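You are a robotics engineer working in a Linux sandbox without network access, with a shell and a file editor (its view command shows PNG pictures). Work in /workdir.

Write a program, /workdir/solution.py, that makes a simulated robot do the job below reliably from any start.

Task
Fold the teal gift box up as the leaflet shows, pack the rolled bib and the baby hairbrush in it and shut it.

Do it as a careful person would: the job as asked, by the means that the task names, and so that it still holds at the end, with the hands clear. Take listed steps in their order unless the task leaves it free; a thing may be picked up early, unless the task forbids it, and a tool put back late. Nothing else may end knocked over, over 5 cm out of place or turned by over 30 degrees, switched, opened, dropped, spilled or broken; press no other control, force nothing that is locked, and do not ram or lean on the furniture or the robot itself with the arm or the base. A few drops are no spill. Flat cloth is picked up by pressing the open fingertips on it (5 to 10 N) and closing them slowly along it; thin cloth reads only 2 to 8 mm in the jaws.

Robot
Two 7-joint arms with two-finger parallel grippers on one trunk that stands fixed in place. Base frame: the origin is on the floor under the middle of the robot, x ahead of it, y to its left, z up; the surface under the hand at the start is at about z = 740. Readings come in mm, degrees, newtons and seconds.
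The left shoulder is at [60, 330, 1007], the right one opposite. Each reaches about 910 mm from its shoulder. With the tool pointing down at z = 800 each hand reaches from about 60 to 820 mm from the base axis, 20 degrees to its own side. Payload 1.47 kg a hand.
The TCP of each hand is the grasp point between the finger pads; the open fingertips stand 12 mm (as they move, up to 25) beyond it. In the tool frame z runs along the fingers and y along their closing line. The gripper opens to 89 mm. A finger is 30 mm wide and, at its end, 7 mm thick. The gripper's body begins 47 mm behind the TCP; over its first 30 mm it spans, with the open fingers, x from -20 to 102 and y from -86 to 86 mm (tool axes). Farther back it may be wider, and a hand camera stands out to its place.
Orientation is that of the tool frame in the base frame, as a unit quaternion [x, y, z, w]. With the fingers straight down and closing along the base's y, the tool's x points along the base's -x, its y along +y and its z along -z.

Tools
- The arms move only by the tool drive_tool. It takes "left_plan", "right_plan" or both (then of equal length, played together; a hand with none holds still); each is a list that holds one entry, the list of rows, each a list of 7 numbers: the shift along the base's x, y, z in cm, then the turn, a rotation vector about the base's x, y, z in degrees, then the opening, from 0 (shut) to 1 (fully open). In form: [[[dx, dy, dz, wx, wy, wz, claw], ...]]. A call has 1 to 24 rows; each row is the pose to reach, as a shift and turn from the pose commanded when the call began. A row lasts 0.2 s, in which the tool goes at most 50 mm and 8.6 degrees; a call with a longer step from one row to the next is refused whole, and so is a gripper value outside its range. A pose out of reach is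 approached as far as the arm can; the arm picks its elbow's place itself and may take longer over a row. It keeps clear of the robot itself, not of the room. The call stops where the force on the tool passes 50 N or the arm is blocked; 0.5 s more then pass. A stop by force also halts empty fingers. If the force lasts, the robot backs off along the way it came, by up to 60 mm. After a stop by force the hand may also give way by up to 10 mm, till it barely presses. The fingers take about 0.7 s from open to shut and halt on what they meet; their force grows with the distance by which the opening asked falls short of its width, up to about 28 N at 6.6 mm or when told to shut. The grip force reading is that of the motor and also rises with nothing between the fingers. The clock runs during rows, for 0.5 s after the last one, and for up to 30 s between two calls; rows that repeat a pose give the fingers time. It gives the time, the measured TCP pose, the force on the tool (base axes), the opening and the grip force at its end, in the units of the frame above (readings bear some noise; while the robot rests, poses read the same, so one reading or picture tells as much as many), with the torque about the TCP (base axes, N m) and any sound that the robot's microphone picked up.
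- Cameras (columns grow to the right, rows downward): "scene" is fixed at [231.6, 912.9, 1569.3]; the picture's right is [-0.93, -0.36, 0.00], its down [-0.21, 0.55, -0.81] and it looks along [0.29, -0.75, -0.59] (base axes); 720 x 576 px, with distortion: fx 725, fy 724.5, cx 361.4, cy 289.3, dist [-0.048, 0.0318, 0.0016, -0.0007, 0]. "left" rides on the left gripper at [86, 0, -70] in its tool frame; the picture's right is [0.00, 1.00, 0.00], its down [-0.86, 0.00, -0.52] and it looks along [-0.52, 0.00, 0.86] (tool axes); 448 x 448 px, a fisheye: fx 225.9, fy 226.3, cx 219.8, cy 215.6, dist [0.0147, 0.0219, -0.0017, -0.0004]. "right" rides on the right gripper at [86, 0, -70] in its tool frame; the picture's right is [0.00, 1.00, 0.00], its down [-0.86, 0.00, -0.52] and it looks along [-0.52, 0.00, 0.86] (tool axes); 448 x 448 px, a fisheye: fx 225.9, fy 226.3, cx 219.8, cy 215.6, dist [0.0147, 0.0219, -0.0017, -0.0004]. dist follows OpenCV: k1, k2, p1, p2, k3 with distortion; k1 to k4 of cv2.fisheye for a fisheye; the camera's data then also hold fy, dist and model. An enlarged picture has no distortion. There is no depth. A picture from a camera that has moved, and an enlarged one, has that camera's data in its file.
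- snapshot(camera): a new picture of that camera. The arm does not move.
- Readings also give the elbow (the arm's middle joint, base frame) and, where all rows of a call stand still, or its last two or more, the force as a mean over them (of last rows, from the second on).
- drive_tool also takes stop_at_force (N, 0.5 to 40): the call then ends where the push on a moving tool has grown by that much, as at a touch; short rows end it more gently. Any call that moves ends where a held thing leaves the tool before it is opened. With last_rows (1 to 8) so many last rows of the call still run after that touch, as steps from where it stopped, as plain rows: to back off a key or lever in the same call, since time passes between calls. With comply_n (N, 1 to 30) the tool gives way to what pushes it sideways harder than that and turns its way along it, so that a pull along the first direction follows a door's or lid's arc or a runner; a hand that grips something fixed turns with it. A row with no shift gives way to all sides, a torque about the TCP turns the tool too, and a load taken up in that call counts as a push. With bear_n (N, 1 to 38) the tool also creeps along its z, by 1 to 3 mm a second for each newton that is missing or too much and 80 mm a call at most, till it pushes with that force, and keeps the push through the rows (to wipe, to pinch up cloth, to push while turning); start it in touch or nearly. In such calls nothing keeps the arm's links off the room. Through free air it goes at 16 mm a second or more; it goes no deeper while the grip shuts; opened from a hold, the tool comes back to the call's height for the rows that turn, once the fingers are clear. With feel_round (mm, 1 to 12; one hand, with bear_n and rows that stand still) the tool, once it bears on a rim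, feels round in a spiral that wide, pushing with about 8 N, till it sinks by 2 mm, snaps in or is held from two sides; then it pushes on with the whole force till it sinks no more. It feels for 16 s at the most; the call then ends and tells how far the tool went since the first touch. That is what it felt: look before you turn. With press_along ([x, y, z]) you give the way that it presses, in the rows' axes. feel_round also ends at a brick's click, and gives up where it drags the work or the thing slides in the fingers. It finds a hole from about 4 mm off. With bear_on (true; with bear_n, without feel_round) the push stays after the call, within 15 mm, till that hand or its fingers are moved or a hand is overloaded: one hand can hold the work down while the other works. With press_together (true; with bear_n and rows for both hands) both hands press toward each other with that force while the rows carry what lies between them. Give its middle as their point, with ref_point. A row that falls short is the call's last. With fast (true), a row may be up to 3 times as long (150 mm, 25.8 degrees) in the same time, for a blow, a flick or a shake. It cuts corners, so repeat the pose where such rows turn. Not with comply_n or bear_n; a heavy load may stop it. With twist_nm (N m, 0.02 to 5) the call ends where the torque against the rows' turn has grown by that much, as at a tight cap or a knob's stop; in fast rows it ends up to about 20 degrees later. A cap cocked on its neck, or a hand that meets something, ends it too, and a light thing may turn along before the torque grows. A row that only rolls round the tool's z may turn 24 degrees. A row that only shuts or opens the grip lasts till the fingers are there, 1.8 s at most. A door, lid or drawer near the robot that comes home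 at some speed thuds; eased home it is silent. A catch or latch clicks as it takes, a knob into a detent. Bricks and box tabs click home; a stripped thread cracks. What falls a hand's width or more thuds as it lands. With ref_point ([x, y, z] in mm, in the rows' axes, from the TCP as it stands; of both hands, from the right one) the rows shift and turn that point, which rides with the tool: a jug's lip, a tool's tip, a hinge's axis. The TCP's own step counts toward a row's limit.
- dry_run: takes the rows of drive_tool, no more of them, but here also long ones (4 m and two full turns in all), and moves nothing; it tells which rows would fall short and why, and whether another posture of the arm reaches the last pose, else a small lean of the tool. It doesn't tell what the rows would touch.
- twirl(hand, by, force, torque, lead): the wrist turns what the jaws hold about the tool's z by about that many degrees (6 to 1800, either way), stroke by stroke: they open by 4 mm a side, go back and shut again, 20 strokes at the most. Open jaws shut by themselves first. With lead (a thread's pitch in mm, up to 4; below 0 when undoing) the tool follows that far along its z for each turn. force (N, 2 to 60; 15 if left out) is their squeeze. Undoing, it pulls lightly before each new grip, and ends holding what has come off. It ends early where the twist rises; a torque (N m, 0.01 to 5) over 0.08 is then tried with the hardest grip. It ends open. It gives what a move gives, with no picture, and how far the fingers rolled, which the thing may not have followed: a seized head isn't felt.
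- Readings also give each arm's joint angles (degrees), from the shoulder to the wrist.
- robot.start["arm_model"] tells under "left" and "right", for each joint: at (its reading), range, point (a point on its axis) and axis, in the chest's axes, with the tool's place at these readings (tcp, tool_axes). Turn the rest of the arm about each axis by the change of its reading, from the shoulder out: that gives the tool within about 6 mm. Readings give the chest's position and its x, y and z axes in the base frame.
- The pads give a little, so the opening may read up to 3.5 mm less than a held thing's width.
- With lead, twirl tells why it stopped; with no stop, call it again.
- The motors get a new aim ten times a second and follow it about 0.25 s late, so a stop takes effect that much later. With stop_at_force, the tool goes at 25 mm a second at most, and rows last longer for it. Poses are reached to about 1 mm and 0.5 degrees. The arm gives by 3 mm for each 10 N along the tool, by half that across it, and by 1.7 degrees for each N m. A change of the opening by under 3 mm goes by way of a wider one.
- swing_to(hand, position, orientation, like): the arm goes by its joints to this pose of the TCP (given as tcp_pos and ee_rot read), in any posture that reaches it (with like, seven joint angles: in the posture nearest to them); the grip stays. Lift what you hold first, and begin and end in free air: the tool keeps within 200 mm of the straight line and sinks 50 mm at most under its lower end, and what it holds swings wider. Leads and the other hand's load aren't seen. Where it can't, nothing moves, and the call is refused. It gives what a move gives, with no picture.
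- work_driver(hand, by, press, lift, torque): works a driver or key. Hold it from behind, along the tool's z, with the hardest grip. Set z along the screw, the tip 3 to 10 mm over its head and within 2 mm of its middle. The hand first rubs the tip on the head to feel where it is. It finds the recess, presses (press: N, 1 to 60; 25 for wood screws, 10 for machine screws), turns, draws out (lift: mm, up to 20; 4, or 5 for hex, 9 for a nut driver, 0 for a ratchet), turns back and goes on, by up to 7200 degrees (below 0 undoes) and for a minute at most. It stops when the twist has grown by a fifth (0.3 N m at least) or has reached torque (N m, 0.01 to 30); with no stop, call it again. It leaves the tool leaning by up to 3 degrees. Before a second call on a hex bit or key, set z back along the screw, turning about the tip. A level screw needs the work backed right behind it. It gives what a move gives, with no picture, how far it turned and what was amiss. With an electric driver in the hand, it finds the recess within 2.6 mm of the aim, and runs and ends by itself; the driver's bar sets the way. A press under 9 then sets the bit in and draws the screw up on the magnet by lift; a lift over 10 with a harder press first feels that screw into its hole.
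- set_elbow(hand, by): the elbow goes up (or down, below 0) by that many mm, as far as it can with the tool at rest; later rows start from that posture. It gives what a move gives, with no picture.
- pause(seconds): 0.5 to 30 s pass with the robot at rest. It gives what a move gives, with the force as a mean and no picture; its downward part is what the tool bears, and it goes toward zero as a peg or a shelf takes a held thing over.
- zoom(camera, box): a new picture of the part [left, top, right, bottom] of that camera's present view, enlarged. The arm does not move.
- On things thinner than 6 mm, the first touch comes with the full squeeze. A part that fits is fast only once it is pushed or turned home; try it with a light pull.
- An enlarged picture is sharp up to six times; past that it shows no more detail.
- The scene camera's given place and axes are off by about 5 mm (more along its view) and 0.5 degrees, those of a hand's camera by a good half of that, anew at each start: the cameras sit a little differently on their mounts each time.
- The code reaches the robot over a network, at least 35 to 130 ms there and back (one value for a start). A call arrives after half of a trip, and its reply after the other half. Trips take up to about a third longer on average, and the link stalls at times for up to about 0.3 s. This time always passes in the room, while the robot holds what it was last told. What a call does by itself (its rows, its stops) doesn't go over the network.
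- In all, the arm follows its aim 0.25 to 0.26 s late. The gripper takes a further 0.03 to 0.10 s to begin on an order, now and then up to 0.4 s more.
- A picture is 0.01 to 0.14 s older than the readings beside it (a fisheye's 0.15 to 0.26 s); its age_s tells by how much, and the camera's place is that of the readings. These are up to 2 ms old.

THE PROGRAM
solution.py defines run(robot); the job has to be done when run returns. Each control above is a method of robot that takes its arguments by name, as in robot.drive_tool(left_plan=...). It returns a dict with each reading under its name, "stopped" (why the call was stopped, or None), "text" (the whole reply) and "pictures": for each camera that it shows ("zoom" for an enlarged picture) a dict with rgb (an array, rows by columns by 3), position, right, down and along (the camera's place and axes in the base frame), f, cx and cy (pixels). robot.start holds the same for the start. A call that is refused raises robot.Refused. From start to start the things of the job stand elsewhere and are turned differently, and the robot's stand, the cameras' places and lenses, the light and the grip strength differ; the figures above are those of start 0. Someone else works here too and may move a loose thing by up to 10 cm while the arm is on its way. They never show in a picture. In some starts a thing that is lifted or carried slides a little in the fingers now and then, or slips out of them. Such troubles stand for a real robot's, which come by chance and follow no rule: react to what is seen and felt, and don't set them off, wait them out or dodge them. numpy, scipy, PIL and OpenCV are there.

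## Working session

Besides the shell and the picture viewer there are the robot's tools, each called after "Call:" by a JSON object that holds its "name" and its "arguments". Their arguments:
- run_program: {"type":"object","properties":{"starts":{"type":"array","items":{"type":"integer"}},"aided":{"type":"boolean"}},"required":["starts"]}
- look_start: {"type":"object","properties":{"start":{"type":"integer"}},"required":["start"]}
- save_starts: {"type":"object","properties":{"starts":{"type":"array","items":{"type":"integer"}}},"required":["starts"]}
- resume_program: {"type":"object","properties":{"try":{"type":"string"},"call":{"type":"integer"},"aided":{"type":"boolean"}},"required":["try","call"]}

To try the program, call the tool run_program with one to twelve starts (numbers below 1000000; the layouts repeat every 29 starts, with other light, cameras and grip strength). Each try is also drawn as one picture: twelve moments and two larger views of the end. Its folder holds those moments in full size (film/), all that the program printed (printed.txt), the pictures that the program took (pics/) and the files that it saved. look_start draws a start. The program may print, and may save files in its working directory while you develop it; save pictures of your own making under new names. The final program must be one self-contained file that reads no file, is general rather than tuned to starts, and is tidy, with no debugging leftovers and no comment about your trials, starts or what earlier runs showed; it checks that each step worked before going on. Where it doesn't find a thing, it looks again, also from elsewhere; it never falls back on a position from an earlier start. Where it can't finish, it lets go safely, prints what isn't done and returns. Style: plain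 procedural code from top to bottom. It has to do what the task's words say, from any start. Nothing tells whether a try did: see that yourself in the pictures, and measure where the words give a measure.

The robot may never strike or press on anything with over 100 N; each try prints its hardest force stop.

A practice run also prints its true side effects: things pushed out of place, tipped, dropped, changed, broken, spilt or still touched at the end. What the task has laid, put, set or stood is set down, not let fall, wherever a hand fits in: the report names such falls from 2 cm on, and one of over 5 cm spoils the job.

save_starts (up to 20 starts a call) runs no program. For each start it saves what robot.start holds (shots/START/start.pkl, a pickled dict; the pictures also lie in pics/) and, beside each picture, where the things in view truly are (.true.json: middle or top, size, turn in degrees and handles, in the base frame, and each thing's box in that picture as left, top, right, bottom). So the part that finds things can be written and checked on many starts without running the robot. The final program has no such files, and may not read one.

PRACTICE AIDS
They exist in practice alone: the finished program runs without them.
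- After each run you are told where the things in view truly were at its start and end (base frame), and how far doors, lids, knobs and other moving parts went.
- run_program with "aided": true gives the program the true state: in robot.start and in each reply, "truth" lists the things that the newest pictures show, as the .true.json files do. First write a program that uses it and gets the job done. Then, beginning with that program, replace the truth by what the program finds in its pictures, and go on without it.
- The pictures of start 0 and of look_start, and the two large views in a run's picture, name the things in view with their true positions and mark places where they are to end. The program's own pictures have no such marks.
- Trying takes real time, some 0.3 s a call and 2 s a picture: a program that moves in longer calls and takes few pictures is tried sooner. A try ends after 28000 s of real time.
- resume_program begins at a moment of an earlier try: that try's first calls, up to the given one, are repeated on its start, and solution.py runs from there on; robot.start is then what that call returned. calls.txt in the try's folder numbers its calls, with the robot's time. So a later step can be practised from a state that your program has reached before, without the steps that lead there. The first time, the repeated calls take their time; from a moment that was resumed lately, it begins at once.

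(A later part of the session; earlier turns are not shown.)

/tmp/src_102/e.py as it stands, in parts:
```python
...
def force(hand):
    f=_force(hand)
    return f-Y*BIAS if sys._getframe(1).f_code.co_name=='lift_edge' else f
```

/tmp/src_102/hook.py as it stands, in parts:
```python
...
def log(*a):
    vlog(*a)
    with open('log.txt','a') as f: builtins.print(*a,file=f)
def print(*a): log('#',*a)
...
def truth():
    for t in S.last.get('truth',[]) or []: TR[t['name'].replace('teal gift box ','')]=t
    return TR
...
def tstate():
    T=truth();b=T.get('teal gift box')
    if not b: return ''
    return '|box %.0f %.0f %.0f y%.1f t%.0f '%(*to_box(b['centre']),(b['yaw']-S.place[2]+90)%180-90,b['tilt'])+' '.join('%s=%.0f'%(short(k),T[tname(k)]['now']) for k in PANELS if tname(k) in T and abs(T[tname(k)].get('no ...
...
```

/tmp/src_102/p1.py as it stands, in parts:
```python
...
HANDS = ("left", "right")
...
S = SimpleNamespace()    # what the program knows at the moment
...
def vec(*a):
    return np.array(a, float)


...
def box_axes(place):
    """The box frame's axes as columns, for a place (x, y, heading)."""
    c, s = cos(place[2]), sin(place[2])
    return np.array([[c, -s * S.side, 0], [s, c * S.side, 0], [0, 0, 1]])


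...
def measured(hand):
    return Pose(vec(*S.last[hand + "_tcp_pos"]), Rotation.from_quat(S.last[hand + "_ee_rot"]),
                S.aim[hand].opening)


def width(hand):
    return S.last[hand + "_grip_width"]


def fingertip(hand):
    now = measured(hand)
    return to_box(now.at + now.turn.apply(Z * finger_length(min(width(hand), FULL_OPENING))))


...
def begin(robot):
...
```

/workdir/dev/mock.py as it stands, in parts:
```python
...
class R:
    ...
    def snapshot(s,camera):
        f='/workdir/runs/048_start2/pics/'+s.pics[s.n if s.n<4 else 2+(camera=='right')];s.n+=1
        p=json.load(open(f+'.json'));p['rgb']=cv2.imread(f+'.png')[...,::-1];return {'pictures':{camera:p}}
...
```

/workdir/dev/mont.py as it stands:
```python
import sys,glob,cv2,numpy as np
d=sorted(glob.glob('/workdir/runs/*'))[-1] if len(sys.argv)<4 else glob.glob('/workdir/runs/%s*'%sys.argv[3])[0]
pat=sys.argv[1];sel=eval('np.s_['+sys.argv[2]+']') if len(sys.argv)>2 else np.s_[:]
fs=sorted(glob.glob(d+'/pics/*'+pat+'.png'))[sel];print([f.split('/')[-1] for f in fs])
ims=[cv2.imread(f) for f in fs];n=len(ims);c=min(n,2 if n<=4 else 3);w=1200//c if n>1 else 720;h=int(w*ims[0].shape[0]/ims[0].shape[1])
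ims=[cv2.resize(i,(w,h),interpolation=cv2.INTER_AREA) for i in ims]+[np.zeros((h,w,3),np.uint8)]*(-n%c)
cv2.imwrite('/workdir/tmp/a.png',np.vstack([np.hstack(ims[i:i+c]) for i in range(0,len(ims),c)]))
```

Call:
{"name": "run_program", "arguments": {"starts": [144743,890484,5293,59121,872389,403912,682454,798436,561202,484595]}}

```text
start 144743: the program ran to its end; ended at 713 s after 399 calls; force stops 0; side effects: none; picture: runs/103_start144743/film.png
truly, at the start (base frame, mm): teal gift box middle [600.0, -15.0, 741.0], turned -15.0 degrees; rolled bib middle [565.0, 309.0, 753.0], turned -150.0 degrees; teal gift box inside top [600.0, -14.0, 743.0], turned -15.0 degrees; baby hairbrush middle [537.0, -326.0, 752.0], turned 98.0 degrees; teal gift box left front ear middle [454.0, -81.0, 741.0], turned to -0.0 degrees (shut 90.0, open 0.0); teal gift box inner wall middle [557.0, -172.0, 741.0], turned to -0.0 degrees (shut 90.0, open 0.0); teal gift box wall top middle [564.0, -144.0, 741.0], turned to -0.0 degrees (shut 90.0, open 0.0); teal gift box front wall middle [572.0, -115.0, 741.0], turned to -0.0 degrees (shut 90.0, open 0.0); teal gift box left side middle [481.0, 18.0, 741.0], turned to 0.0 degrees (shut 90.0, open 0.0); thumb nut middle [525.0, -460.0, 748.0], turned 90.0 degrees; teal gift box right front ear middle [691.0, -147.0, 741.0], turned to -0.0 degrees (shut 90.0, open 0.0); teal gift box left back ear middle [509.0, 116.0, 741.0], turned to 0.0 degrees (shut 90.0, open 0.0)
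truly, at the end (base frame, mm): teal gift box wall top middle [551.0, -91.0, 795.0], turned to 88.5 degrees (shut 90.0, open 0.0); teal gift box lid middle [553.0, -11.0, 795.0], turned to 91.9 degrees (shut 90.0, open 0.0); teal gift box lid flap middle [552.0, -83.0, 773.0], turned to 87.1 degrees (shut 90.0, open 0.0); teal gift box front wall middle [551.0, -94.0, 768.0], turned to 89.5 degrees (shut 90.0, open 0.0); teal gift box right side middle [650.0, -20.0, 768.0], turned to 89.2 degrees (shut 90.0, open 0.0); teal gift box left side middle [456.0, -15.0, 768.0], turned to 89.2 degrees (shut 90.0, open 0.0); teal gift box back wall middle [555.0, 60.0, 768.0], turned to 87.8 degrees (shut 90.0, open 0.0)
truly, parts that move: teal gift box left front ear turns from 90 (shut) to 0 (open) degrees: -0 at the start, -15.8 to 144.1 on the way, 89.6 at the end; teal gift box inner wall turns from 90 (shut) to 0 (open) degrees: -0 at the start, -1.8 to 107.9 on the way, 91.5 at the end; teal gift box wall top turns from 90 (shut) to 0 (open) degrees: -0 at the start, -0.1 to 157.2 on the way, 88.5 at the end; teal gift box front wall turns from 90 (shut) to 0 (open) degrees: -0 at the start, -0 to 90.5 on the way, 89.5 at the end; teal gift box left side turns from 90 (shut) to 0 (open) degrees: 0 at the start, 0 to 141.9 on the way, 89.2 at the end; teal gift box right front ear turns from 90 (shut) to 0 (open) degrees: -0 at the start, -11.3 to 141.5 on the way, 89.6 at the end; teal gift box left back ear turns from 90 (shut) to 0 (open) degrees: 0 at the start, -15.8 to 163.1 on the way, 91 at the end; teal gift box left lid wing turns from 90 (shut) to 0 (open) degrees: 0 at the start, 0 to 162.7 on the way, 89.6 at the end
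The box is folded, packed and shut.

start 890484: the program ran to its end; ended at 693 s after 375 calls; force stops 0; side effects: none; picture: runs/103_start890484/film.png
truly, at the start (base frame, mm): teal gift box middle [603.0, -116.0, 741.0], turned 7.0 degrees; rolled bib middle [618.0, 305.0, 753.0], turned -53.0 degrees; teal gift box inside top [603.0, -115.0, 743.0], turned 7.0 degrees; baby hairbrush middle [623.0, -414.0, 752.0], turned 166.0 degrees; teal gift box left lid wing middle [466.0, 73.0, 741.0], turned to 0.0 degrees (shut 90.0, open 0.0); teal gift box left back ear middle [468.0, -30.0, 741.0], turned to 0.0 degrees (shut 90.0, open 0.0); teal gift box lid middle [578.0, 83.0, 741.0], turned to 0.0 degrees (shut 90.0, open 0.0); teal gift box lid flap middle [567.0, 176.0, 741.0], turned to 0.0 degrees (shut 90.0, open 0.0); teal gift box back wall middle [590.0, -14.0, 741.0], turned to -0.0 degrees (shut 90.0, open 0.0); teal gift box left side middle [481.0, -132.0, 741.0], turned to 0.0 degrees (shut 90.0, open 0.0); teal gift box right lid wing middle [689.0, 100.0, 741.0], turned to 0.0 degrees (shut 90.0, open 0.0); teal gift box left front ear middle [493.0, -233.0, 741.0], turned to -0.0 degrees (shut 90.0, open 0.0); teal gift box right back ear middle [712.0, 1.0, 741.0], turned to 0.0 degrees (shut 90.0, open 0.0); teal gift box front wall middle [616.0, -219.0, 741.0], turned to -0.0 degrees (shut 90.0, open 0.0); teal gift box wall top middle [619.0, -249.0, 741.0], turned to -0.0 degrees (shut 90.0, open 0.0); teal gift box inner wall middle [623.0, -278.0, 741.0], turned to -0.0 degrees (shut 90.0, open 0.0)
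truly, at the end (base frame, mm): teal gift box middle [590.0, -118.0, 741.0], turned 1.0 degrees; teal gift box wall top middle [592.0, -191.0, 795.0], turned to 89.0 degrees (shut 90.0, open 0.0); teal gift box lid middle [590.0, -111.0, 794.0], turned to 92.5 degrees (shut 90.0, open 0.0); teal gift box lid flap middle [591.0, -183.0, 771.0], turned to 86.6 degrees (shut 90.0, open 0.0); teal gift box inner wall middle [592.0, -188.0, 769.0], turned to 90.9 degrees (shut 90.0, open 0.0); teal gift box front wall middle [592.0, -195.0, 768.0], turned to 89.5 degrees (shut 90.0, open 0.0); teal gift box left lid wing middle [498.0, -116.0, 774.0], turned to 90.1 degrees (shut 90.0, open 0.0); teal gift box left side middle [493.0, -120.0, 768.0], turned to 89.4 degrees (shut 90.0, open 0.0); teal gift box back wall middle [588.0, -40.0, 768.0], turned to 87.9 degrees (shut 90.0, open 0.0); teal gift box right side middle [687.0, -116.0, 768.0], turned to 89.4 degrees (shut 90.0, open 0.0); leaflet middle [866.0, -20.0, 873.0], turned -85.0 degrees
truly, parts that move: teal gift box left lid wing turns from 90 (shut) to 0 (open) degrees: 0 at the start, 0 to 160.1 on the way, 90.1 at the end; teal gift box left back ear turns from 90 (shut) to 0 (open) degrees: 0 at the start, -18.9 to 164.8 on the way, 91.5 at the end; teal gift box lid turns from 90 (shut) to 0 (open) degrees: 0 at the start, -0.6 to 92.5 on the way, 92.5 at the end; teal gift box lid flap turns from 90 (shut) to 0 (open) degrees: 0 at the start, -0.1 to 110.9 on the way, 86.6 at the end; teal gift box back wall turns from 90 (shut) to 0 (open) degrees: -0 at the start, -0.3 to 90.6 on the way, 87.9 at the end; teal gift box left side turns from 90 (shut) to 0 (open) degrees: 0 at the start, 0 to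 143 on the way, 89.4 at the end; teal gift box right lid wing turns from 90 (shut) to 0 (open) degrees: 0 at the start, 0 to 166.8 on the way, 95.4 at the end; teal gift box left front ear turns from 90 (shut) to 0 (open) degrees: -0 at the start, -18.9 to 142.3 on the way, 89.6 at the end
The box is folded, packed and shut.

start 5293: the program ran to its end; ended at 718 s after 377 calls; force stops 0; side effects: none; picture: runs/103_start5293/film.png
truly, at the start (base frame, mm): teal gift box middle [554.0, -5.0, 741.0], turned 172.0 degrees; rolled bib middle [500.0, 287.0, 753.0], turned 72.0 degrees; teal gift box inside top [554.0, -6.0, 743.0], turned 172.0 degrees; baby hairbrush middle [588.0, -407.0, 752.0], turned 108.0 degrees; teal gift box right front ear middle [447.0, 114.0, 741.0], turned to -0.0 degrees (shut 90.0, open 0.0); teal gift box wall top middle [573.0, 127.0, 741.0], turned to -0.0 degrees (shut 90.0, open 0.0); teal gift box right side middle [432.0, 12.0, 741.0], turned to 0.0 degrees (shut 90.0, open 0.0); teal gift box inner wall middle [577.0, 156.0, 741.0], turned to -0.0 degrees (shut 90.0, open 0.0); teal gift box front wall middle [569.0, 98.0, 741.0], turned to -0.0 degrees (shut 90.0, open 0.0); teal gift box right lid wing middle [415.0, -192.0, 741.0], turned to 0.0 degrees (shut 90.0, open 0.0); teal gift box right back ear middle [419.0, -89.0, 741.0], turned to 0.0 degrees (shut 90.0, open 0.0); teal gift box lid middle [527.0, -204.0, 741.0], turned to 0.0 degrees (shut 90.0, open 0.0); teal gift box back wall middle [540.0, -107.0, 741.0], turned to -0.0 degrees (shut 90.0, open 0.0); teal gift box lid flap middle [514.0, -297.0, 741.0], turned to 0.0 degrees (shut 90.0, open 0.0); teal gift box left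 front ear middle [690.0, 80.0, 741.0], turned to -0.0 degrees (shut 90.0, open 0.0); teal gift box left lid wing middle [638.0, -223.0, 741.0], turned to 0.0 degrees (shut 90.0, open 0.0)
truly, at the end (base frame, mm): teal gift box wall top middle [556.0, 97.0, 795.0], turned to 89.6 degrees (shut 90.0, open 0.0); teal gift box lid middle [554.0, 16.0, 794.0], turned to 92.3 degrees (shut 90.0, open 0.0); teal gift box lid flap middle [556.0, 89.0, 772.0], turned to 86.3 degrees (shut 90.0, open 0.0); teal gift box inner wall middle [556.0, 93.0, 768.0], turned to 90.8 degrees (shut 90.0, open 0.0); teal gift box front wall middle [556.0, 100.0, 768.0], turned to 89.5 degrees (shut 90.0, open 0.0); teal gift box right lid wing middle [462.0, 22.0, 774.0], turned to 89.7 degrees (shut 90.0, open 0.0); teal gift box right side middle [458.0, 25.0, 768.0], turned to 89.4 degrees (shut 90.0, open 0.0); teal gift box back wall middle [553.0, -54.0, 768.0], turned to 88.0 degrees (shut 90.0, open 0.0); teal gift box left side middle [651.0, 21.0, 768.0], turned to 89.4 degrees (shut 90.0, open 0.0); leaflet middle [903.0, -29.0, 873.0], turned -94.0 degrees; thumb nut middle [475.0, -510.0, 748.0], turned 90.0 degrees; plain roller middle [630.0, -518.0, 760.0], turned -90.0 degrees
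truly, parts that move: teal gift box right front ear turns from 90 (shut) to 0 (open) degrees: -0 at the start, -16.9 to 144 on the way, 89.6 at the end; teal gift box wall top turns from 90 (shut) to 0 (open) degrees: -0 at the start, -0.1 to 157.5 on the way, 89.6 at the end; teal gift box right side turns from 90 (shut) to 0 (open) degrees: 0 at the start, 0 to 142.3 on the way, 89.4 at the end; teal gift box inner wall turns from 90 (shut) to 0 (open) degrees: -0 at the start, -1.6 to 108.1 on the way, 90.8 at the end; teal gift box front wall turns from 90 (shut) to 0 (open) degrees: -0 at the start, -0 to 90.5 on the way, 89.5 at the end; teal gift box right lid wing turns from 90 (shut) to 0 (open) degrees: 0 at the start, 0 to 162.1 on the way, 89.7 at the end; teal gift box right back ear turns from 90 (shut) to 0 (open) degrees: 0 at the start, -16.9 to 162.8 on the way, 93 at the end; teal gift box lid turns from 90 (shut) to 0 (open) degrees: 0 at the start, -1 to 92.3 on the way, 92.3 at the end
The box is folded, packed and shut.

start 59121: the program ran to its end; ended at 682 s after 369 calls; force stops 0; side effects: none; picture: runs/103_start59121/film.png
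truly, at the start (base frame, mm): teal gift box middle [567.0, -27.0, 741.0], turned -10.0 degrees; rolled bib middle [596.0, 434.0, 753.0], turned 48.0 degrees; teal gift box inside top [567.0, -25.0, 743.0], turned -10.0 degrees; baby hairbrush middle [515.0, -302.0, 752.0], turned -86.0 degrees; teal gift box left front ear middle [428.0, -106.0, 741.0], turned to -0.0 degrees (shut 90.0, open 0.0); teal gift box wall top middle [543.0, -158.0, 741.0], turned to -0.0 degrees (shut 90.0, open 0.0); teal gift box front wall middle [548.0, -129.0, 741.0], turned to -0.0 degrees (shut 90.0, open 0.0); teal gift box inner wall middle [538.0, -187.0, 741.0], turned to -0.0 degrees (shut 90.0, open 0.0); teal gift box left side middle [446.0, -5.0, 741.0], turned to 0.0 degrees (shut 90.0, open 0.0); teal gift box left back ear middle [465.0, 96.0, 741.0], turned to 0.0 degrees (shut 90.0, open 0.0); teal gift box left lid wing middle [494.0, 194.0, 741.0], turned to 0.0 degrees (shut 90.0, open 0.0); teal gift box right front ear middle [670.0, -150.0, 741.0], turned to -0.0 degrees (shut 90.0, open 0.0); teal gift box back wall middle [586.0, 75.0, 741.0], turned to -0.0 degrees (shut 90.0, open 0.0); teal gift box lid middle [604.0, 171.0, 741.0], turned to 0.0 degrees (shut 90.0, open 0.0); teal gift box right side middle [688.0, -49.0, 741.0], turned to 0.0 degrees (shut 90.0, open 0.0); thumb nut middle [475.0, -410.0, 748.0], turned 90.0 degrees
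truly, at the end (base frame, mm): teal gift box middle [563.0, -3.0, 741.0], turned -4.0 degrees; teal gift box wall top middle [558.0, -76.0, 795.0], turned to 88.2 degrees (shut 90.0, open 0.0); teal gift box lid middle [563.0, 4.0, 794.0], turned to 92.5 degrees (shut 90.0, open 0.0); teal gift box lid flap middle [558.0, -68.0, 772.0], turned to 86.9 degrees (shut 90.0, open 0.0); teal gift box inner wall middle [558.0, -72.0, 769.0], turned to 91.3 degrees (shut 90.0, open 0.0); teal gift box front wall middle [557.0, -79.0, 768.0], turned to 89.5 degrees (shut 90.0, open 0.0); teal gift box left lid wing middle [471.0, 8.0, 774.0], turned to 90.0 degrees (shut 90.0, open 0.0); teal gift box right side middle [659.0, -10.0, 768.0], turned to 89.3 degrees (shut 90.0, open 0.0); teal gift box left side middle [466.0, 4.0, 768.0], turned to 89.3 degrees (shut 90.0, open 0.0); teal gift box back wall middle [569.0, 75.0, 768.0], turned to 87.7 degrees (shut 90.0, open 0.0); teal gift box left back ear middle [501.0, 75.0, 768.0], turned to 90.7 degrees (shut 90.0, open 0.0); leaflet middle [876.0, -17.0, 873.0], turned -81.0 degrees; plain roller middle [630.0, -419.0, 760.0], turned -90.0 degrees
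truly, parts that move: teal gift box left front ear turns from 90 (shut) to 0 (open) degrees: -0 at the start, -19.1 to 143.1 on the way, 89.6 at the end; teal gift box wall top turns from 90 (shut) to 0 (open) degrees: -0 at the start, -0.1 to 155.2 on the way, 88.2 at the end; teal gift box front wall turns from 90 (shut) to 0 (open) degrees: -0 at the start, -0 to 90.5 on the way, 89.5 at the end; teal gift box inner wall turns from 90 (shut) to 0 (open) degrees: -0 at the start, -1.6 to 108.3 on the way, 91.3 at the end; teal gift box left side turns from 90 (shut) to 0 (open) degrees: 0 at the start, 0 to 143.1 on the way, 89.3 at the end; teal gift box left back ear turns from 90 (shut) to 0 (open) degrees: 0 at the start, -19.1 to 163.7 on the way, 90.7 at the end; teal gift box left lid wing turns from 90 (shut) to 0 (open) degrees: 0 at the start, 0 to 159.4 on the way, 90 at the end; teal gift box right front ear turns from 90 (shut) to 0 (open) degrees: -0 at the start, -12.5 to 142.6 on the way, 89.6 at the end
The box is folded, packed and shut.

start 872389: the program ran to its end; ended at 927 s after 523 calls; force stops 0; side effects: none; picture: runs/103_start872389/film.png
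truly, at the start (base frame, mm): teal gift box middle [617.0, -91.0, 741.0], turned 18.0 degrees; rolled bib middle [868.0, 241.0, 753.0], turned -46.0 degrees; teal gift box inside top [616.0, -89.0, 743.0], turned 18.0 degrees; baby hairbrush middle [692.0, -412.0, 752.0], turned -55.0 degrees; thumb nut middle [575.0, -622.0, 748.0], turned 90.0 degrees; thumb nut middle [575.0, -684.0, 748.0], turned 90.0 degrees; thumb nut middle [575.0, -560.0, 748.0], turned 90.0 degrees; thumb nut middle [575.0, -746.0, 748.0], turned 90.0 degrees
truly, at the end (base frame, mm): teal gift box wall top middle [588.0, -181.0, 795.0], turned to 89.8 degrees (shut 90.0, open 0.0); teal gift box lid middle [587.0, -101.0, 792.0], turned to 93.8 degrees (shut 90.0, open 0.0); teal gift box inner wall middle [588.0, -178.0, 768.0], turned to 90.5 degrees (shut 90.0, open 0.0); teal gift box front wall middle [588.0, -184.0, 768.0], turned to 89.5 degrees (shut 90.0, open 0.0); teal gift box lid flap middle [588.0, -173.0, 768.0], turned to 84.8 degrees (shut 90.0, open 0.0); teal gift box left side middle [490.0, -109.0, 768.0], turned to 89.6 degrees (shut 90.0, open 0.0); teal gift box back wall middle [586.0, -30.0, 768.0], turned to 88.0 degrees (shut 90.0, open 0.0); teal gift box right side middle [684.0, -106.0, 768.0], turned to 89.6 degrees (shut 90.0, open 0.0)
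truly, parts that move: teal gift box left front ear turns from 90 (shut) to 0 (open) degrees: -0 at the start, -20.9 to 140.5 on the way, 89.6 at the end; teal gift box lid flap turns from 90 (shut) to 0 (open) degrees: 0 at the start, -0.1 to 108.8 on the way, 84.8 at the end; teal gift box left side turns from 90 (shut) to 0 (open) degrees: 0 at the start, 0 to 143.7 on the way, 89.6 at the end; teal gift box lid turns from 90 (shut) to 0 (open) degrees: -0 at the start, -2 to 93.8 on the way, 93.8 at the end; teal gift box left lid wing turns from 90 (shut) to 0 (open) degrees: 0 at the start, 0 to 160.3 on the way, 89.1 at the end; teal gift box front wall turns from 90 (shut) to 0 (open) degrees: -0 at the start, -0 to 90.7 on the way, 89.5 at the end; teal gift box wall top turns from 90 (shut) to 0 (open) degrees: -0 at the start, -0.1 to 157.6 on the way, 89.8 at the end; teal gift box inner wall turns from 90 (shut) to 0 (open) degrees: -0 at the start, -2.7 to 107.3 on the way, 90.5 at the end
Could not bring the blank and the things within reach: a finger met something beside the bib
Could not bring the blank and the things within reach: an arm could not reach
Could not fold the front wall up and lock it: the tabs did not click into their slots
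Could not fold the front wall up and lock it: the tabs did not click into their slots
The box is folded, packed and shut.

start 403912: the program ran to its end; ended at 688 s after 375 calls; force stops 0; side effects: none; picture: runs/103_start403912/film.png
truly, at the start (base frame, mm): teal gift box middle [609.0, -131.0, 741.0], turned -7.0 degrees; rolled bib middle [717.0, 280.0, 753.0], turned 29.0 degrees; teal gift box inside top [609.0, -130.0, 743.0], turned -7.0 degrees; baby hairbrush middle [629.0, -412.0, 752.0], turned 24.0 degrees; teal gift box left front ear middle [475.0, -218.0, 741.0], turned to -0.0 degrees (shut 90.0, open 0.0); teal gift box inner wall middle [590.0, -293.0, 741.0], turned to -0.0 degrees (shut 90.0, open 0.0); teal gift box wall top middle [593.0, -264.0, 741.0], turned to -0.0 degrees (shut 90.0, open 0.0); teal gift box front wall middle [597.0, -234.0, 741.0], turned to -0.0 degrees (shut 90.0, open 0.0); teal gift box left side middle [487.0, -117.0, 741.0], turned to 0.0 degrees (shut 90.0, open 0.0); thumb nut middle [525.0, -560.0, 748.0], turned 90.0 degrees; teal gift box right front ear middle [719.0, -248.0, 741.0], turned to -0.0 degrees (shut 90.0, open 0.0); teal gift box left back ear middle [499.0, -15.0, 741.0], turned to 0.0 degrees (shut 90.0, open 0.0); thumb nut middle [525.0, -622.0, 748.0], turned 90.0 degrees; teal gift box back wall middle [622.0, -29.0, 741.0], turned to -0.0 degrees (shut 90.0, open 0.0); teal gift box right side middle [731.0, -146.0, 741.0], turned to 0.0 degrees (shut 90.0, open 0.0); plain roller middle [680.0, -568.0, 760.0], turned -90.0 degrees
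truly, at the end (base frame, mm): teal gift box wall top middle [557.0, -200.0, 795.0], turned to 89.3 degrees (shut 90.0, open 0.0); teal gift box lid middle [556.0, -120.0, 795.0], turned to 91.9 degrees (shut 90.0, open 0.0); teal gift box lid flap middle [557.0, -192.0, 773.0], turned to 86.9 degrees (shut 90.0, open 0.0); teal gift box inner wall middle [557.0, -196.0, 768.0], turned to 90.9 degrees (shut 90.0, open 0.0); teal gift box front wall middle [557.0, -203.0, 768.0], turned to 89.5 degrees (shut 90.0, open 0.0); teal gift box left lid wing middle [464.0, -123.0, 774.0], turned to 89.4 degrees (shut 90.0, open 0.0); teal gift box left side middle [460.0, -127.0, 768.0], turned to 89.2 degrees (shut 90.0, open 0.0); teal gift box right side middle [653.0, -126.0, 768.0], turned to 89.2 degrees (shut 90.0, open 0.0); teal gift box back wall middle [556.0, -49.0, 768.0], turned to 87.9 degrees (shut 90.0, open 0.0); leaflet middle [915.0, -131.0, 873.0], turned -100.0 degrees
truly, parts that move: teal gift box left front ear turns from 90 (shut) to 0 (open) degrees: -0 at the start, -18.5 to 140.1 on the way, 89.6 at the end; teal gift box inner wall turns from 90 (shut) to 0 (open) degrees: -0 at the start, -1.5 to 109 on the way, 90.9 at the end; teal gift box wall top turns from 90 (shut) to 0 (open) degrees: -0 at the start, -0.1 to 156.9 on the way, 89.3 at the end; teal gift box front wall turns from 90 (shut) to 0 (open) degrees: -0 at the start, -0 to 90.5 on the way, 89.5 at the end; teal gift box left side turns from 90 (shut) to 0 (open) degrees: 0 at the start, 0 to 142.9 on the way, 89.2 at the end; teal gift box right front ear turns from 90 (shut) to 0 (open) degrees: -0 at the start, -11.4 to 145.6 on the way, 89.6 at the end; teal gift box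 left back ear turns from 90 (shut) to 0 (open) degrees: 0 at the start, -18.5 to 163.1 on the way, 92 at the end; teal gift box back wall turns from 90 (shut) to 0 (open) degrees: -0 at the start, -0 to 90.6 on the way, 87.9 at the end
The box is folded, packed and shut.

start 682454: the program ran to its end; ended at 682 s after 365 calls; force stops 0; side effects: none; picture: runs/103_start682454/film.png
truly, at the start (base frame, mm): teal gift box middle [546.0, -109.0, 741.0], turned 2.0 degrees; rolled bib middle [676.0, 259.0, 753.0], turned 44.0 degrees; teal gift box inside top [546.0, -107.0, 743.0], turned 2.0 degrees; baby hairbrush middle [655.0, -346.0, 752.0], turned -165.0 degrees; teal gift box inner wall middle [552.0, -272.0, 741.0], turned to -0.0 degrees (shut 90.0, open 0.0); teal gift box wall top middle [551.0, -242.0, 741.0], turned to -0.0 degrees (shut 90.0, open 0.0); teal gift box front wall middle [550.0, -212.0, 741.0], turned to -0.0 degrees (shut 90.0, open 0.0); teal gift box left front ear middle [427.0, -216.0, 741.0], turned to -0.0 degrees (shut 90.0, open 0.0); teal gift box left lid wing middle [426.0, 91.0, 741.0], turned to 0.0 degrees (shut 90.0, open 0.0); teal gift box lid middle [538.0, 92.0, 741.0], turned to 0.0 degrees (shut 90.0, open 0.0); teal gift box lid flap middle [535.0, 185.0, 741.0], turned to 0.0 degrees (shut 90.0, open 0.0); teal gift box left side middle [423.0, -114.0, 741.0], turned to 0.0 degrees (shut 90.0, open 0.0); teal gift box left back ear middle [419.0, -11.0, 741.0], turned to 0.0 degrees (shut 90.0, open 0.0); teal gift box right front ear middle [673.0, -207.0, 741.0], turned to -0.0 degrees (shut 90.0, open 0.0); teal gift box back wall middle [542.0, -6.0, 741.0], turned to -0.0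 degrees (shut 90.0, open 0.0); thumb nut middle [475.0, -510.0, 748.0], turned 90.0 degrees
truly, at the end (base frame, mm): teal gift box middle [514.0, -111.0, 741.0], turned 2.0 degrees; teal gift box wall top middle [516.0, -185.0, 795.0], turned to 89.3 degrees (shut 90.0, open 0.0); teal gift box lid middle [514.0, -104.0, 794.0], turned to 92.8 degrees (shut 90.0, open 0.0); teal gift box lid flap middle [516.0, -177.0, 771.0], turned to 85.9 degrees (shut 90.0, open 0.0); teal gift box inner wall middle [516.0, -181.0, 768.0], turned to 90.9 degrees (shut 90.0, open 0.0); teal gift box front wall middle [516.0, -188.0, 768.0], turned to 89.5 degrees (shut 90.0, open 0.0); teal gift box left lid wing middle [422.0, -110.0, 774.0], turned to 89.5 degrees (shut 90.0, open 0.0); teal gift box left side middle [417.0, -114.0, 768.0], turned to 89.3 degrees (shut 90.0, open 0.0); teal gift box right side middle [611.0, -109.0, 768.0], turned to 89.4 degrees (shut 90.0, open 0.0); teal gift box back wall middle [512.0, -34.0, 768.0], turned to 87.7 degrees (shut 90.0, open 0.0); leaflet middle [877.0, -146.0, 873.0], turned -80.0 degrees; plain roller middle [630.0, -518.0, 760.0], turned -90.0 degrees
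truly, parts that move: teal gift box inner wall turns from 90 (shut) to 0 (open) degrees: -0 at the start, -1.7 to 108.3 on the way, 90.9 at the end; teal gift box wall top turns from 90 (shut) to 0 (open) degrees: -0 at the start, -0.1 to 156.9 on the way, 89.3 at the end; teal gift box front wall turns from 90 (shut) to 0 (open) degrees: -0 at the start, -0 to 90.5 on the way, 89.5 at the end; teal gift box left front ear turns from 90 (shut) to 0 (open) degrees: -0 at the start, -14.2 to 145.7 on the way, 89.6 at the end; teal gift box left lid wing turns from 90 (shut) to 0 (open) degrees: 0 at the start, 0 to 162.5 on the way, 89.5 at the end; teal gift box lid turns from 90 (shut) to 0 (open) degrees: 0 at the start, -1.2 to 92.8 on the way, 92.8 at the end; teal gift box lid flap turns from 90 (shut) to 0 (open) degrees: 0 at the start, 0 to 109.8 on the way, 85.9 at the end; teal gift box left side turns from 90 (shut) to 0 (open) degrees: 0 at the start, 0 to 141.5 on the way, 89.3 at the end
The box is folded, packed and shut.

start 798436: the program ran to its end; ended at 751 s after 410 calls; force stops 0; side effects: none; picture: runs/103_start798436/film.png
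truly, at the start (base frame, mm): teal gift box middle [615.0, 3.0, 741.0], turned 30.0 degrees; rolled bib middle [571.0, 394.0, 753.0], turned -66.0 degrees; teal gift box inside top [614.0, 4.0, 743.0], turned 30.0 degrees; baby hairbrush middle [564.0, -323.0, 752.0], turned 150.0 degrees; teal gift box left front ear middle [560.0, -148.0, 741.0], turned to -0.0 degrees (shut 90.0, open 0.0); teal gift box left side middle [508.0, -59.0, 741.0], turned to 0.0 degrees (shut 90.0, open 0.0); thumb nut middle [525.0, -460.0, 748.0], turned 90.0 degrees; teal gift box wall top middle [682.0, -112.0, 741.0], turned to -0.0 degrees (shut 90.0, open 0.0); teal gift box inner wall middle [696.0, -138.0, 741.0], turned to -0.0 degrees (shut 90.0, open 0.0); teal gift box front wall middle [667.0, -86.0, 741.0], turned to -0.0 degrees (shut 90.0, open 0.0); teal gift box left lid wing middle [415.0, 123.0, 741.0], turned to 0.0 degrees (shut 90.0, open 0.0); teal gift box lid flap middle [467.0, 258.0, 741.0], turned to 0.0 degrees (shut 90.0, open 0.0); teal gift box lid middle [514.0, 177.0, 741.0], turned to -0.0 degrees (shut 90.0, open 0.0); teal gift box left back ear middle [457.0, 30.0, 741.0], turned to 0.0 degrees (shut 90.0, open 0.0); thumb nut middle [525.0, -522.0, 748.0], turned 90.0 degrees; teal gift box back wall middle [563.0, 92.0, 741.0], turned to -0.0 degrees (shut 90.0, open 0.0)
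truly, at the end (base frame, mm): teal gift box wall top middle [565.0, -113.0, 795.0], turned to 89.8 degrees (shut 90.0, open 0.0); teal gift box lid middle [562.0, -32.0, 794.0], turned to 92.3 degrees (shut 90.0, open 0.0); teal gift box lid flap middle [565.0, -105.0, 772.0], turned to 86.8 degrees (shut 90.0, open 0.0); teal gift box inner wall middle [565.0, -109.0, 768.0], turned to 90.0 degrees (shut 90.0, open 0.0); teal gift box front wall middle [565.0, -116.0, 768.0], turned to 89.5 degrees (shut 90.0, open 0.0); teal gift box left side middle [465.0, -43.0, 768.0], turned to 89.3 degrees (shut 90.0, open 0.0); teal gift box back wall middle [559.0, 38.0, 768.0], turned to 87.7 degrees (shut 90.0, open 0.0); teal gift box right side middle [659.0, -35.0, 768.0], turned to 89.3 degrees (shut 90.0, open 0.0); thumb nut middle [525.0, -460.0, 748.0], turned 90.0 degrees; leaflet middle [956.0, 75.0, 873.0], turned -90.0 degrees
truly, parts that move: teal gift box left front ear turns from 90 (shut) to 0 (open) degrees: -0 at the start, -17.6 to 144.1 on the way, 89.6 at the end; teal gift box left side turns from 90 (shut) to 0 (open) degrees: 0 at the start, 0 to 142.6 on the way, 89.3 at the end; teal gift box wall top turns from 90 (shut) to 0 (open) degrees: -0 at the start, -0.2 to 157.5 on the way, 89.8 at the end; teal gift box inner wall turns from 90 (shut) to 0 (open) degrees: -0 at the start, -1.7 to 107.8 on the way, 90 at the end; teal gift box front wall turns from 90 (shut) to 0 (open) degrees: -0 at the start, -0 to 90.5 on the way, 89.5 at the end; teal gift box left lid wing turns from 90 (shut) to 0 (open) degrees: 0 at the start, 0 to 162.2 on the way, 90 at the end; teal gift box lid flap turns from 90 (shut) to 0 (open) degrees: 0 at the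 start, -0.1 to 107.1 on the way, 86.8 at the end; teal gift box lid turns from 90 (shut) to 0 (open) degrees: -0 at the start, -0.2 to 92.3 on the way, 92.3 at the end
Could not fold the front wall up and lock it: a hand was stopped in row 1 (right hand): the held thing left the tool; the commanded pose is now the measured one
The box is folded, packed and shut.

start 561202: the program ran to its end; ended at 668 s after 369 calls; force stops 0; side effects: none; picture: runs/103_start561202/film.png
truly, at the start (base frame, mm): teal gift box middle [489.0, -84.0, 741.0], turned 35.0 degrees; rolled bib middle [538.0, 310.0, 753.0], turned -129.0 degrees; teal gift box inside top [488.0, -83.0, 743.0], turned 35.0 degrees; baby hairbrush middle [694.0, -291.0, 752.0], turned 69.0 degrees; thumb nut middle [425.0, -634.0, 748.0], turned 90.0 degrees; thumb nut middle [425.0, -572.0, 748.0], turned 90.0 degrees; thumb nut middle [425.0, -696.0, 748.0], turned 90.0 degrees; teal gift box right lid wing middle [462.0, 148.0, 741.0], turned to 0.0 degrees (shut 90.0, open 0.0); thumb nut middle [425.0, -510.0, 748.0], turned 90.0 degrees; teal gift box right back ear middle [530.0, 71.0, 741.0], turned to 0.0 degrees (shut 90.0, open 0.0); teal gift box lid middle [373.0, 80.0, 741.0], turned to -0.0 degrees (shut 90.0, open 0.0); teal gift box lid flap middle [319.0, 157.0, 741.0], turned to 0.0 degrees (shut 90.0, open 0.0); teal gift box back wall middle [429.0, 0.0, 741.0], turned to -0.0 degrees (shut 90.0, open 0.0); plain roller middle [580.0, -638.0, 760.0], turned -90.0 degrees; plain roller middle [580.0, -578.0, 760.0], turned -90.0 degrees; brake roller middle [580.0, -698.0, 760.0], turned -90.0 degrees
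truly, at the end (base frame, mm): teal gift box middle [516.0, -114.0, 741.0], turned 9.0 degrees; teal gift box wall top middle [527.0, -187.0, 795.0], turned to 89.6 degrees (shut 90.0, open 0.0); teal gift box lid middle [515.0, -107.0, 794.0], turned to 92.3 degrees (shut 90.0, open 0.0); teal gift box lid flap middle [526.0, -179.0, 772.0], turned to 86.8 degrees (shut 90.0, open 0.0); teal gift box inner wall middle [526.0, -183.0, 768.0], turned to 90.3 degrees (shut 90.0, open 0.0); teal gift box front wall middle [527.0, -190.0, 768.0], turned to 89.5 degrees (shut 90.0, open 0.0); teal gift box left lid wing middle [424.0, -124.0, 774.0], turned to 89.8 degrees (shut 90.0, open 0.0); teal gift box left side middle [420.0, -129.0, 768.0], turned to 89.3 degrees (shut 90.0, open 0.0); teal gift box back wall middle [504.0, -37.0, 768.0], turned to 88.0 degrees (shut 90.0, open 0.0); teal gift box right side middle [611.0, -99.0, 768.0], turned to 89.3 degrees (shut 90.0, open 0.0); leaflet middle [866.0, 49.0, 873.0], turned -80.0 degrees; plain roller middle [580.0, -518.0, 760.0], turned -90.0 degrees
truly, parts that move: teal gift box right lid wing turns from 90 (shut) to 0 (open) degrees: 0 at the start, 0 to 163.1 on the way, 93.4 at the end; teal gift box right back ear turns from 90 (shut) to 0 (open) degrees: 0 at the start, -12.7 to 166.8 on the way, 92.6 at the end; teal gift box lid turns from 90 (shut) to 0 (open) degrees: -0 at the start, -0.3 to 92.3 on the way, 92.3 at the end; teal gift box lid flap turns from 90 (shut) to 0 (open) degrees: 0 at the start, 0 to 113 on the way, 86.8 at the end; teal gift box back wall turns from 90 (shut) to 0 (open) degrees: -0 at the start, -0.2 to 90.6 on the way, 88 at the end; teal gift box left front ear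 turns from 90 (shut) to 0 (open) degrees: -0 at the start, -17.6 to 143.5 on the way, 89.6 at the end; teal gift box wall top turns from 90 (shut) to 0 (open) degrees: -0 at the start, -0.1 to 157.1 on the way, 89.6 at the end; teal gift box left side turns from 90 (shut) to 0 (open) degrees: 0 at the start, 0 to 142.6 on the way, 89.3 at the end
The box is folded, packed and shut.

start 484595: the program ran to its end; ended at 801 s after 457 calls; force stops 0; side effects: none; picture: runs/103_start484595/film.png
truly, at the start (base frame, mm): teal gift box middle [625.0, -52.0, 741.0], turned 22.0 degrees; rolled bib middle [850.0, 233.0, 753.0], turned 38.0 degrees; teal gift box inside top [624.0, -51.0, 743.0], turned 22.0 degrees; baby hairbrush middle [832.0, -454.0, 752.0], turned -1.0 degrees; thumb nut middle [575.0, -634.0, 748.0], turned 90.0 degrees; thumb nut middle [575.0, -572.0, 748.0], turned 90.0 degrees; thumb nut middle [575.0, -696.0, 748.0], turned 90.0 degrees; thumb nut middle [575.0, -510.0, 748.0], turned 90.0 degrees; guide rail middle [538.0, -930.0, 748.0], turned -90.0 degrees
truly, at the end (base frame, mm): teal gift box middle [574.0, -60.0, 741.0], turned 1.0 degrees; teal gift box wall top middle [576.0, -133.0, 795.0], turned to 87.9 degrees (shut 90.0, open 0.0); teal gift box lid middle [574.0, -53.0, 794.0], turned to 92.3 degrees (shut 90.0, open 0.0); teal gift box lid flap middle [576.0, -125.0, 772.0], turned to 87.3 degrees (shut 90.0, open 0.0); teal gift box inner wall middle [576.0, -130.0, 769.0], turned to 91.5 degrees (shut 90.0, open 0.0); teal gift box front wall middle [576.0, -137.0, 768.0], turned to 89.5 degrees (shut 90.0, open 0.0); teal gift box left lid wing middle [482.0, -58.0, 774.0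], turned to 89.8 degrees (shut 90.0, open 0.0); teal gift box left side middle [478.0, -62.0, 768.0], turned to 89.3 degrees (shut 90.0, open 0.0); teal gift box back wall middle [573.0, 18.0, 768.0], turned to 87.9 degrees (shut 90.0, open 0.0); teal gift box right side middle [671.0, -58.0, 768.0], turned to 89.3 degrees (shut 90.0, open 0.0)
truly, parts that move: teal gift box lid flap turns from 90 (shut) to 0 (open) degrees: 0 at the start, -0.1 to 114.2 on the way, 87.3 at the end; teal gift box left front ear turns from 90 (shut) to 0 (open) degrees: -0 at the start, -20.5 to 142.3 on the way, 89.6 at the end; teal gift box lid turns from 90 (shut) to 0 (open) degrees: -0 at the start, -0.4 to 92.3 on the way, 92.3 at the end; teal gift box left lid wing turns from 90 (shut) to 0 (open) degrees: 0 at the start, -1.7 to 162.6 on the way, 89.8 at the end; teal gift box left side turns from 90 (shut) to 0 (open) degrees: 0 at the start, -1 to 143.6 on the way, 89.3 at the end; teal gift box right lid wing turns from 90 (shut) to 0 (open) degrees: 0 at the start, 0 to 160.3 on the way, 91.6 at the end; teal gift box wall top turns from 90 (shut) to 0 (open) degrees: -0 at the start, -0.2 to 153.3 on the way, 87.9 at the end; teal gift box front wall turns from 90 (shut) to 0 (open) degrees: -0 at the start, -0 to 90.5 on the way, 89.5 at the end
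Could not bring the blank and the things within reach: a finger met something beside the brush
The box is folded, packed and shut.
```

```bash
cd /workdir; rm -rf /tmp/src_103; cp -r src /tmp/src_103; cat /tmp/mont.py; python3 /tmp/mont.py 103 -3,-1
```

```text
import sys,glob
from PIL import Image,ImageDraw
runs=sorted(glob.glob('/workdir/runs/%s_*'%sys.argv[1]),key=lambda d:int(d.split('start')[1]))
idx=[int(a) for a in sys.argv[2].split(',')]
n=len(runs);cols=5 if n>6 else n
rows=(n+cols-1)//cols
W=Image.new('RGB',(cols*300,rows*240*len(idx)))
for i,d in enumerate(runs):
    fs=sorted(glob.glob(d+'/pics/*.png'))
    for j,k in enumerate(idx):
        m=Image.open(fs[k]).convert('RGB').crop((74,40,374,280))
        ImageDraw.Draw(m).text((4,4),d.split('_')[1]+' '+fs[k].split('/')[-1],fill=(255,0,0))
        W.paste(m,(300*(i%cols),240*((i//cols)*len(idx)+j)))
W.save('/workdir/tmp/a.png')
```

View /workdir/tmp/a.png

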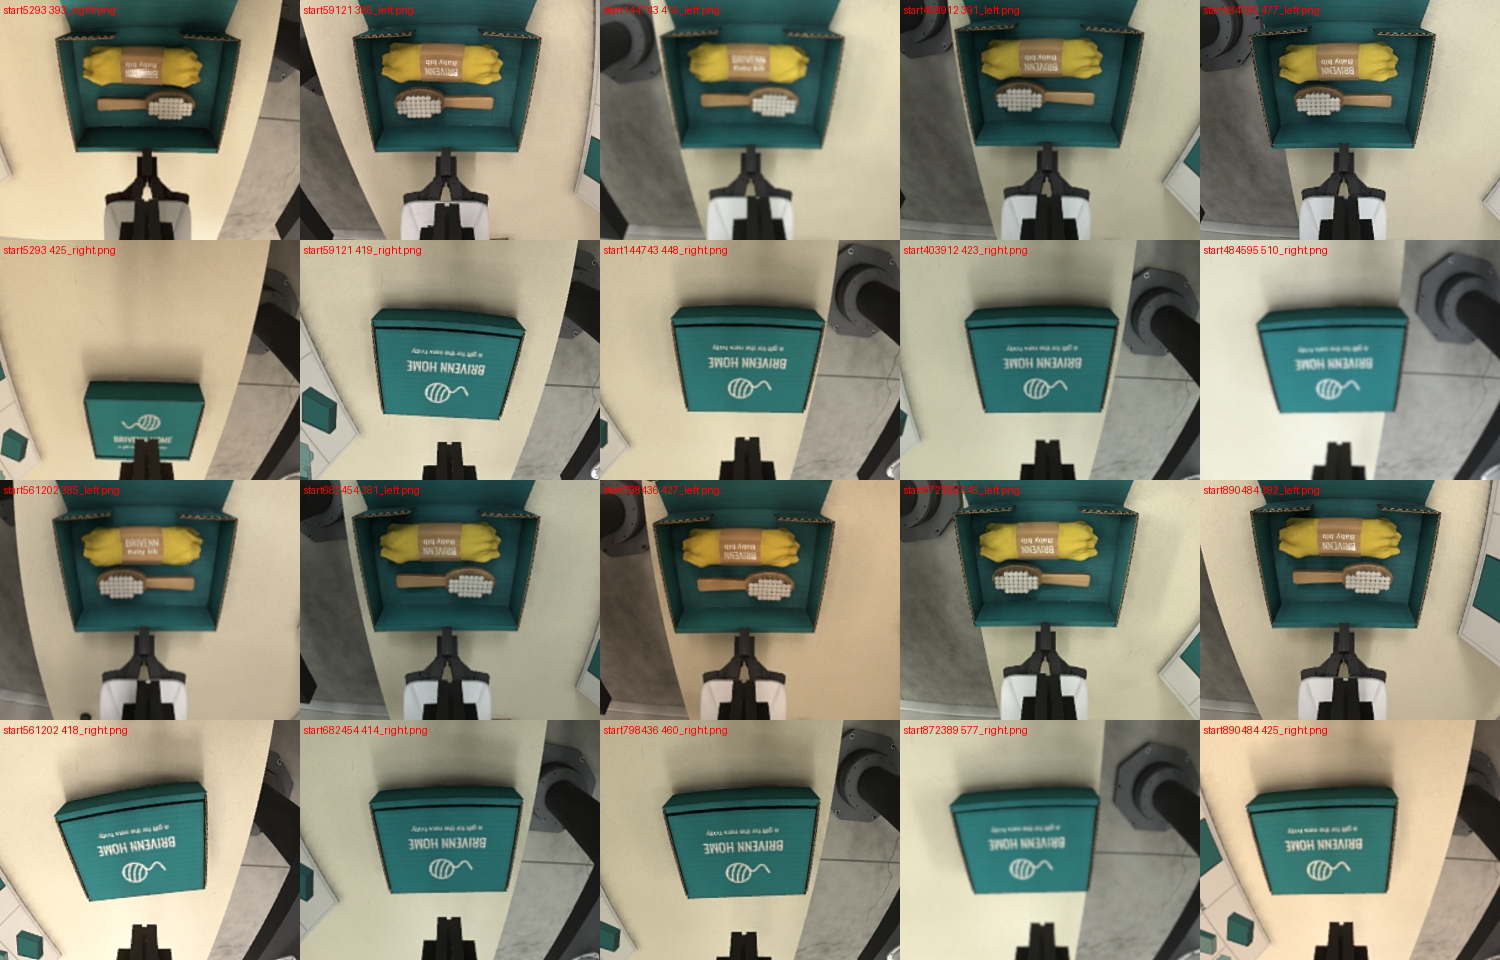

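```bash
cd /workdir; python3 - <<'E'
import glob,re
def calls(d): return [(int(a),float(b),c) for a,b,c in (re.match(r'(\d+) ([\d.]+) s (\w+)',l).groups() for l in open(d+'/calls.txt') if re.match(r'\d+ [\d.]+ s',l))]
for d in sorted(glob.glob('runs/103_*'))+sorted(glob.glob('runs/096_*')):
    C=calls(d);dt=[0]+[C[i][1]-C[i-1][1] for i in range(1,len(C))]
    k=[i for i in range(len(C)) if C[i][2]=='pause' and 6.2<dt[i]<7][0]
    sn=[i for i in range(k,len(C)) if C[i][2]=='snapshot']
    n=7 if '872389' in d else 5 if '798436' in d else 1
    print(d[5:],C[sn[0]][0],'len',sn[1]-sn[0],' '.join('S%d'%C[i][0] if C[i][2]=='snapshot' else '%.1f'%dt[i] for i in range(sn[0]+(1 if n>1 else 12),sn[n]+1)))
E
```

```text
103_start144743 142 len 30 1.0 1.1 1.4 3.5 1.8 1.8 1.2 1.1 1.2 0.7 1.4 1.1 1.6 1.7 1.6 1.1 1.1 3.5 S172
103_start403912 125 len 29 0.9 1.2 1.4 3.6 1.7 1.9 1.2 1.2 1.4 1.3 1.2 1.6 1.8 1.6 1.1 1.1 3.6 S154
103_start484595 192 len 36 1.1 1.9 1.3 3.5 1.8 1.8 1.9 1.3 1.2 0.8 1.3 1.2 1.4 1.3 1.3 0.7 1.4 1.1 1.6 1.9 1.6 1.9 1.1 3.5 S228
103_start5293 131 len 30 1.1 1.4 1.4 3.7 1.8 2.3 1.2 1.2 1.5 0.9 1.4 1.3 1.6 1.9 1.7 1.2 1.8 3.7 S161
103_start561202 116 len 32 0.9 1.2 1.3 3.6 1.7 1.4 1.2 1.4 0.8 0.8 1.1 0.9 1.4 1.1 1.6 1.7 1.6 1.1 1.1 3.6 S148
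103_start59121 116 len 30 1.1 1.2 1.4 3.6 1.8 1.9 1.2 1.2 1.6 0.8 1.4 1.2 1.6 1.8 1.6 1.2 1.1 3.6 S146
103_start682454 115 len 32 1.0 1.3 1.4 3.7 1.8 1.9 1.3 1.3 1.2 0.8 1.3 0.9 1.4 1.3 1.6 1.8 1.7 1.2 1.1 3.6 S147
103_start798436 136 len 30 1.2 3.6 2.6 1.6 1.3 2.9 1.6 1.2 1.9 1.6 2.3 1.0 1.4 1.4 3.6 1.8 1.4 1.2 1.9 1.3 1.2 1.2 1.2 1.2 1.4 3.0 3.2 3.6 1.5 S166 1.9 1.8 1.4 S170 1.1 3.6 2.6 2.2 1.8 1.4 1.2 1.7 1.4 0.8 1.9 1.2 1.7 1.8 1.7 1.2 1.0 3.6 S189 2.1 1.8 2.0 1.4 S194 1.8 1.9 1.4 S198
103_start872389 178 len 39 1.2 3.6 3.1 1.6 1.2 2.7 2.4 1.1 1.8 1.6 2.3 1.0 1.2 1.4 3.6 1.8 1.4 1.1 1.2 1.4 1.3 1.5 1.4 1.5 1.6 1.6 1.6 1.6 1.5 1.6 1.6 1.6 1.5 1.8 1.2 1.0 1.7 2.8 S217 1.5 1.3 3.3 2.0 1.3 S223 1.8 1.8 1.3 S227 1.1 3.6 2.4 1.7 1.4 3.5 1.8 1.3 1.7 1.7 2.4 1.1 1.9 1.4 3.6 1.7 0.8 1.3 1.2 1.7 1.3 1.9 1.2 1.5 1.6 2.1 1.6 1.8 1.5 1.6 1.6 1.6 1.5 2.1 1.8 1.9 1.7 3.6 S266 1.5 1.4 3.1 2.0 1.4 S272 1.8 2.0 1.3 S276 1.1 3.6 2.4 2.5 1.8 1.4 1.2 1.6 1.4 0.8 1.0 0.9 1.2 1.5 1.6 1.6 1.6 1.5 1.6 1.6 1.5 2.2 2.0 1.7 1.2 1.0 3.5 S304
103_start890484 126 len 30 1.0 1.3 1.5 3.6 1.8 1.4 1.2 1.3 1.4 0.8 1.4 1.2 1.6 1.8 1.6 1.3 1.1 3.7 S156
096_start141411 125 len 32 1.0 1.2 1.4 3.6 1.9 1.9 1.2 1.8 1.6 1.4 1.2 1.6 1.9 1.6 1.2 1.0 3.7 3.0 1.2 2.0 S157
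096_start184220 117 len 29 1.0 1.9 1.3 3.6 1.8 1.3 1.2 1.7 1.3 1.4 1.2 1.7 1.8 1.5 1.2 1.1 3.5 S146
096_start337961 115 len 29 1.0 1.7 1.4 3.6 1.7 2.0 1.2 1.2 1.4 1.9 1.1 1.6 1.8 1.6 1.1 1.8 3.6 S144
096_start41674 145 len 31 1.0 1.3 1.3 3.6 1.7 1.3 1.2 1.4 1.1 0.7 1.4 1.8 1.7 1.5 1.7 1.6 1.2 1.0 3.6 S176
096_start479756 116 len 31 1.7 1.3 1.4 3.6 1.8 1.4 1.2 1.5 0.8 1.2 0.9 1.4 1.2 1.6 1.8 1.6 1.2 1.0 3.6 S147
096_start585443 116 len 30 1.0 1.3 1.4 3.5 1.8 1.4 1.1 1.4 0.8 1.3 1.4 1.2 1.5 1.8 1.6 1.1 1.0 3.6 S146
096_start651498 115 len 31 1.0 1.9 1.6 3.5 1.8 1.9 1.2 1.3 1.2 1.3 0.7 1.4 1.1 1.5 1.8 1.5 1.9 1.0 3.5 S146
096_start803807 115 len 31 1.0 1.3 1.5 3.5 1.8 1.9 1.1 1.7 0.8 1.2 0.7 1.4 1.2 1.5 1.8 1.5 1.2 1.7 3.6 S146
096_start935674 125 len 32 1.0 1.3 1.3 3.6 1.8 2.1 1.8 1.3 1.4 0.8 1.3 0.8 1.8 1.2 1.5 1.8 1.6 1.1 1.1 3.6 S157
096_start979742 146 len 30 1.0 1.3 1.5 3.7 1.8 1.9 1.8 1.7 1.4 0.8 1.4 1.3 1.6 1.8 1.6 1.3 1.2 3.6 S176
```

```bash
cd /workdir; cat > dev/peek.py <<'E'
def peek(robot):
    begin(robot)
    robot.start.setdefault('chest axes',None)
    S.last['truth']=robot.start.get('truth') or robot.snapshot(camera='right').get('truth');T=truth()
    b=T['teal gift box'];S.side=1 if abs(b['yaw'])<90 else -1
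    S.place=vec(*b['centre'][:2],(b['yaw']+90)%180-90);S.F,S.L=HANDS[::-S.side]
    s=''
    for h in (S.F,S.L): s+='|%s %.1f %.1f %.1f F %.0f %.0f %.0f w%.1f g%.1f'%('F' if h==S.F else 'L',*fingertip(h),*force(h),width(h),S.last[h+'_grip_force'])
    log(S.place,s,tstate());log(S.last['text'][:1500])
    log(measured(S.F).turn.apply(Z)@box_axes(S.place)*57)
def run(robot): peek(robot)
E
cp dev/peek.py src/e.py; ./b.sh
```

```text
12:24:35
```

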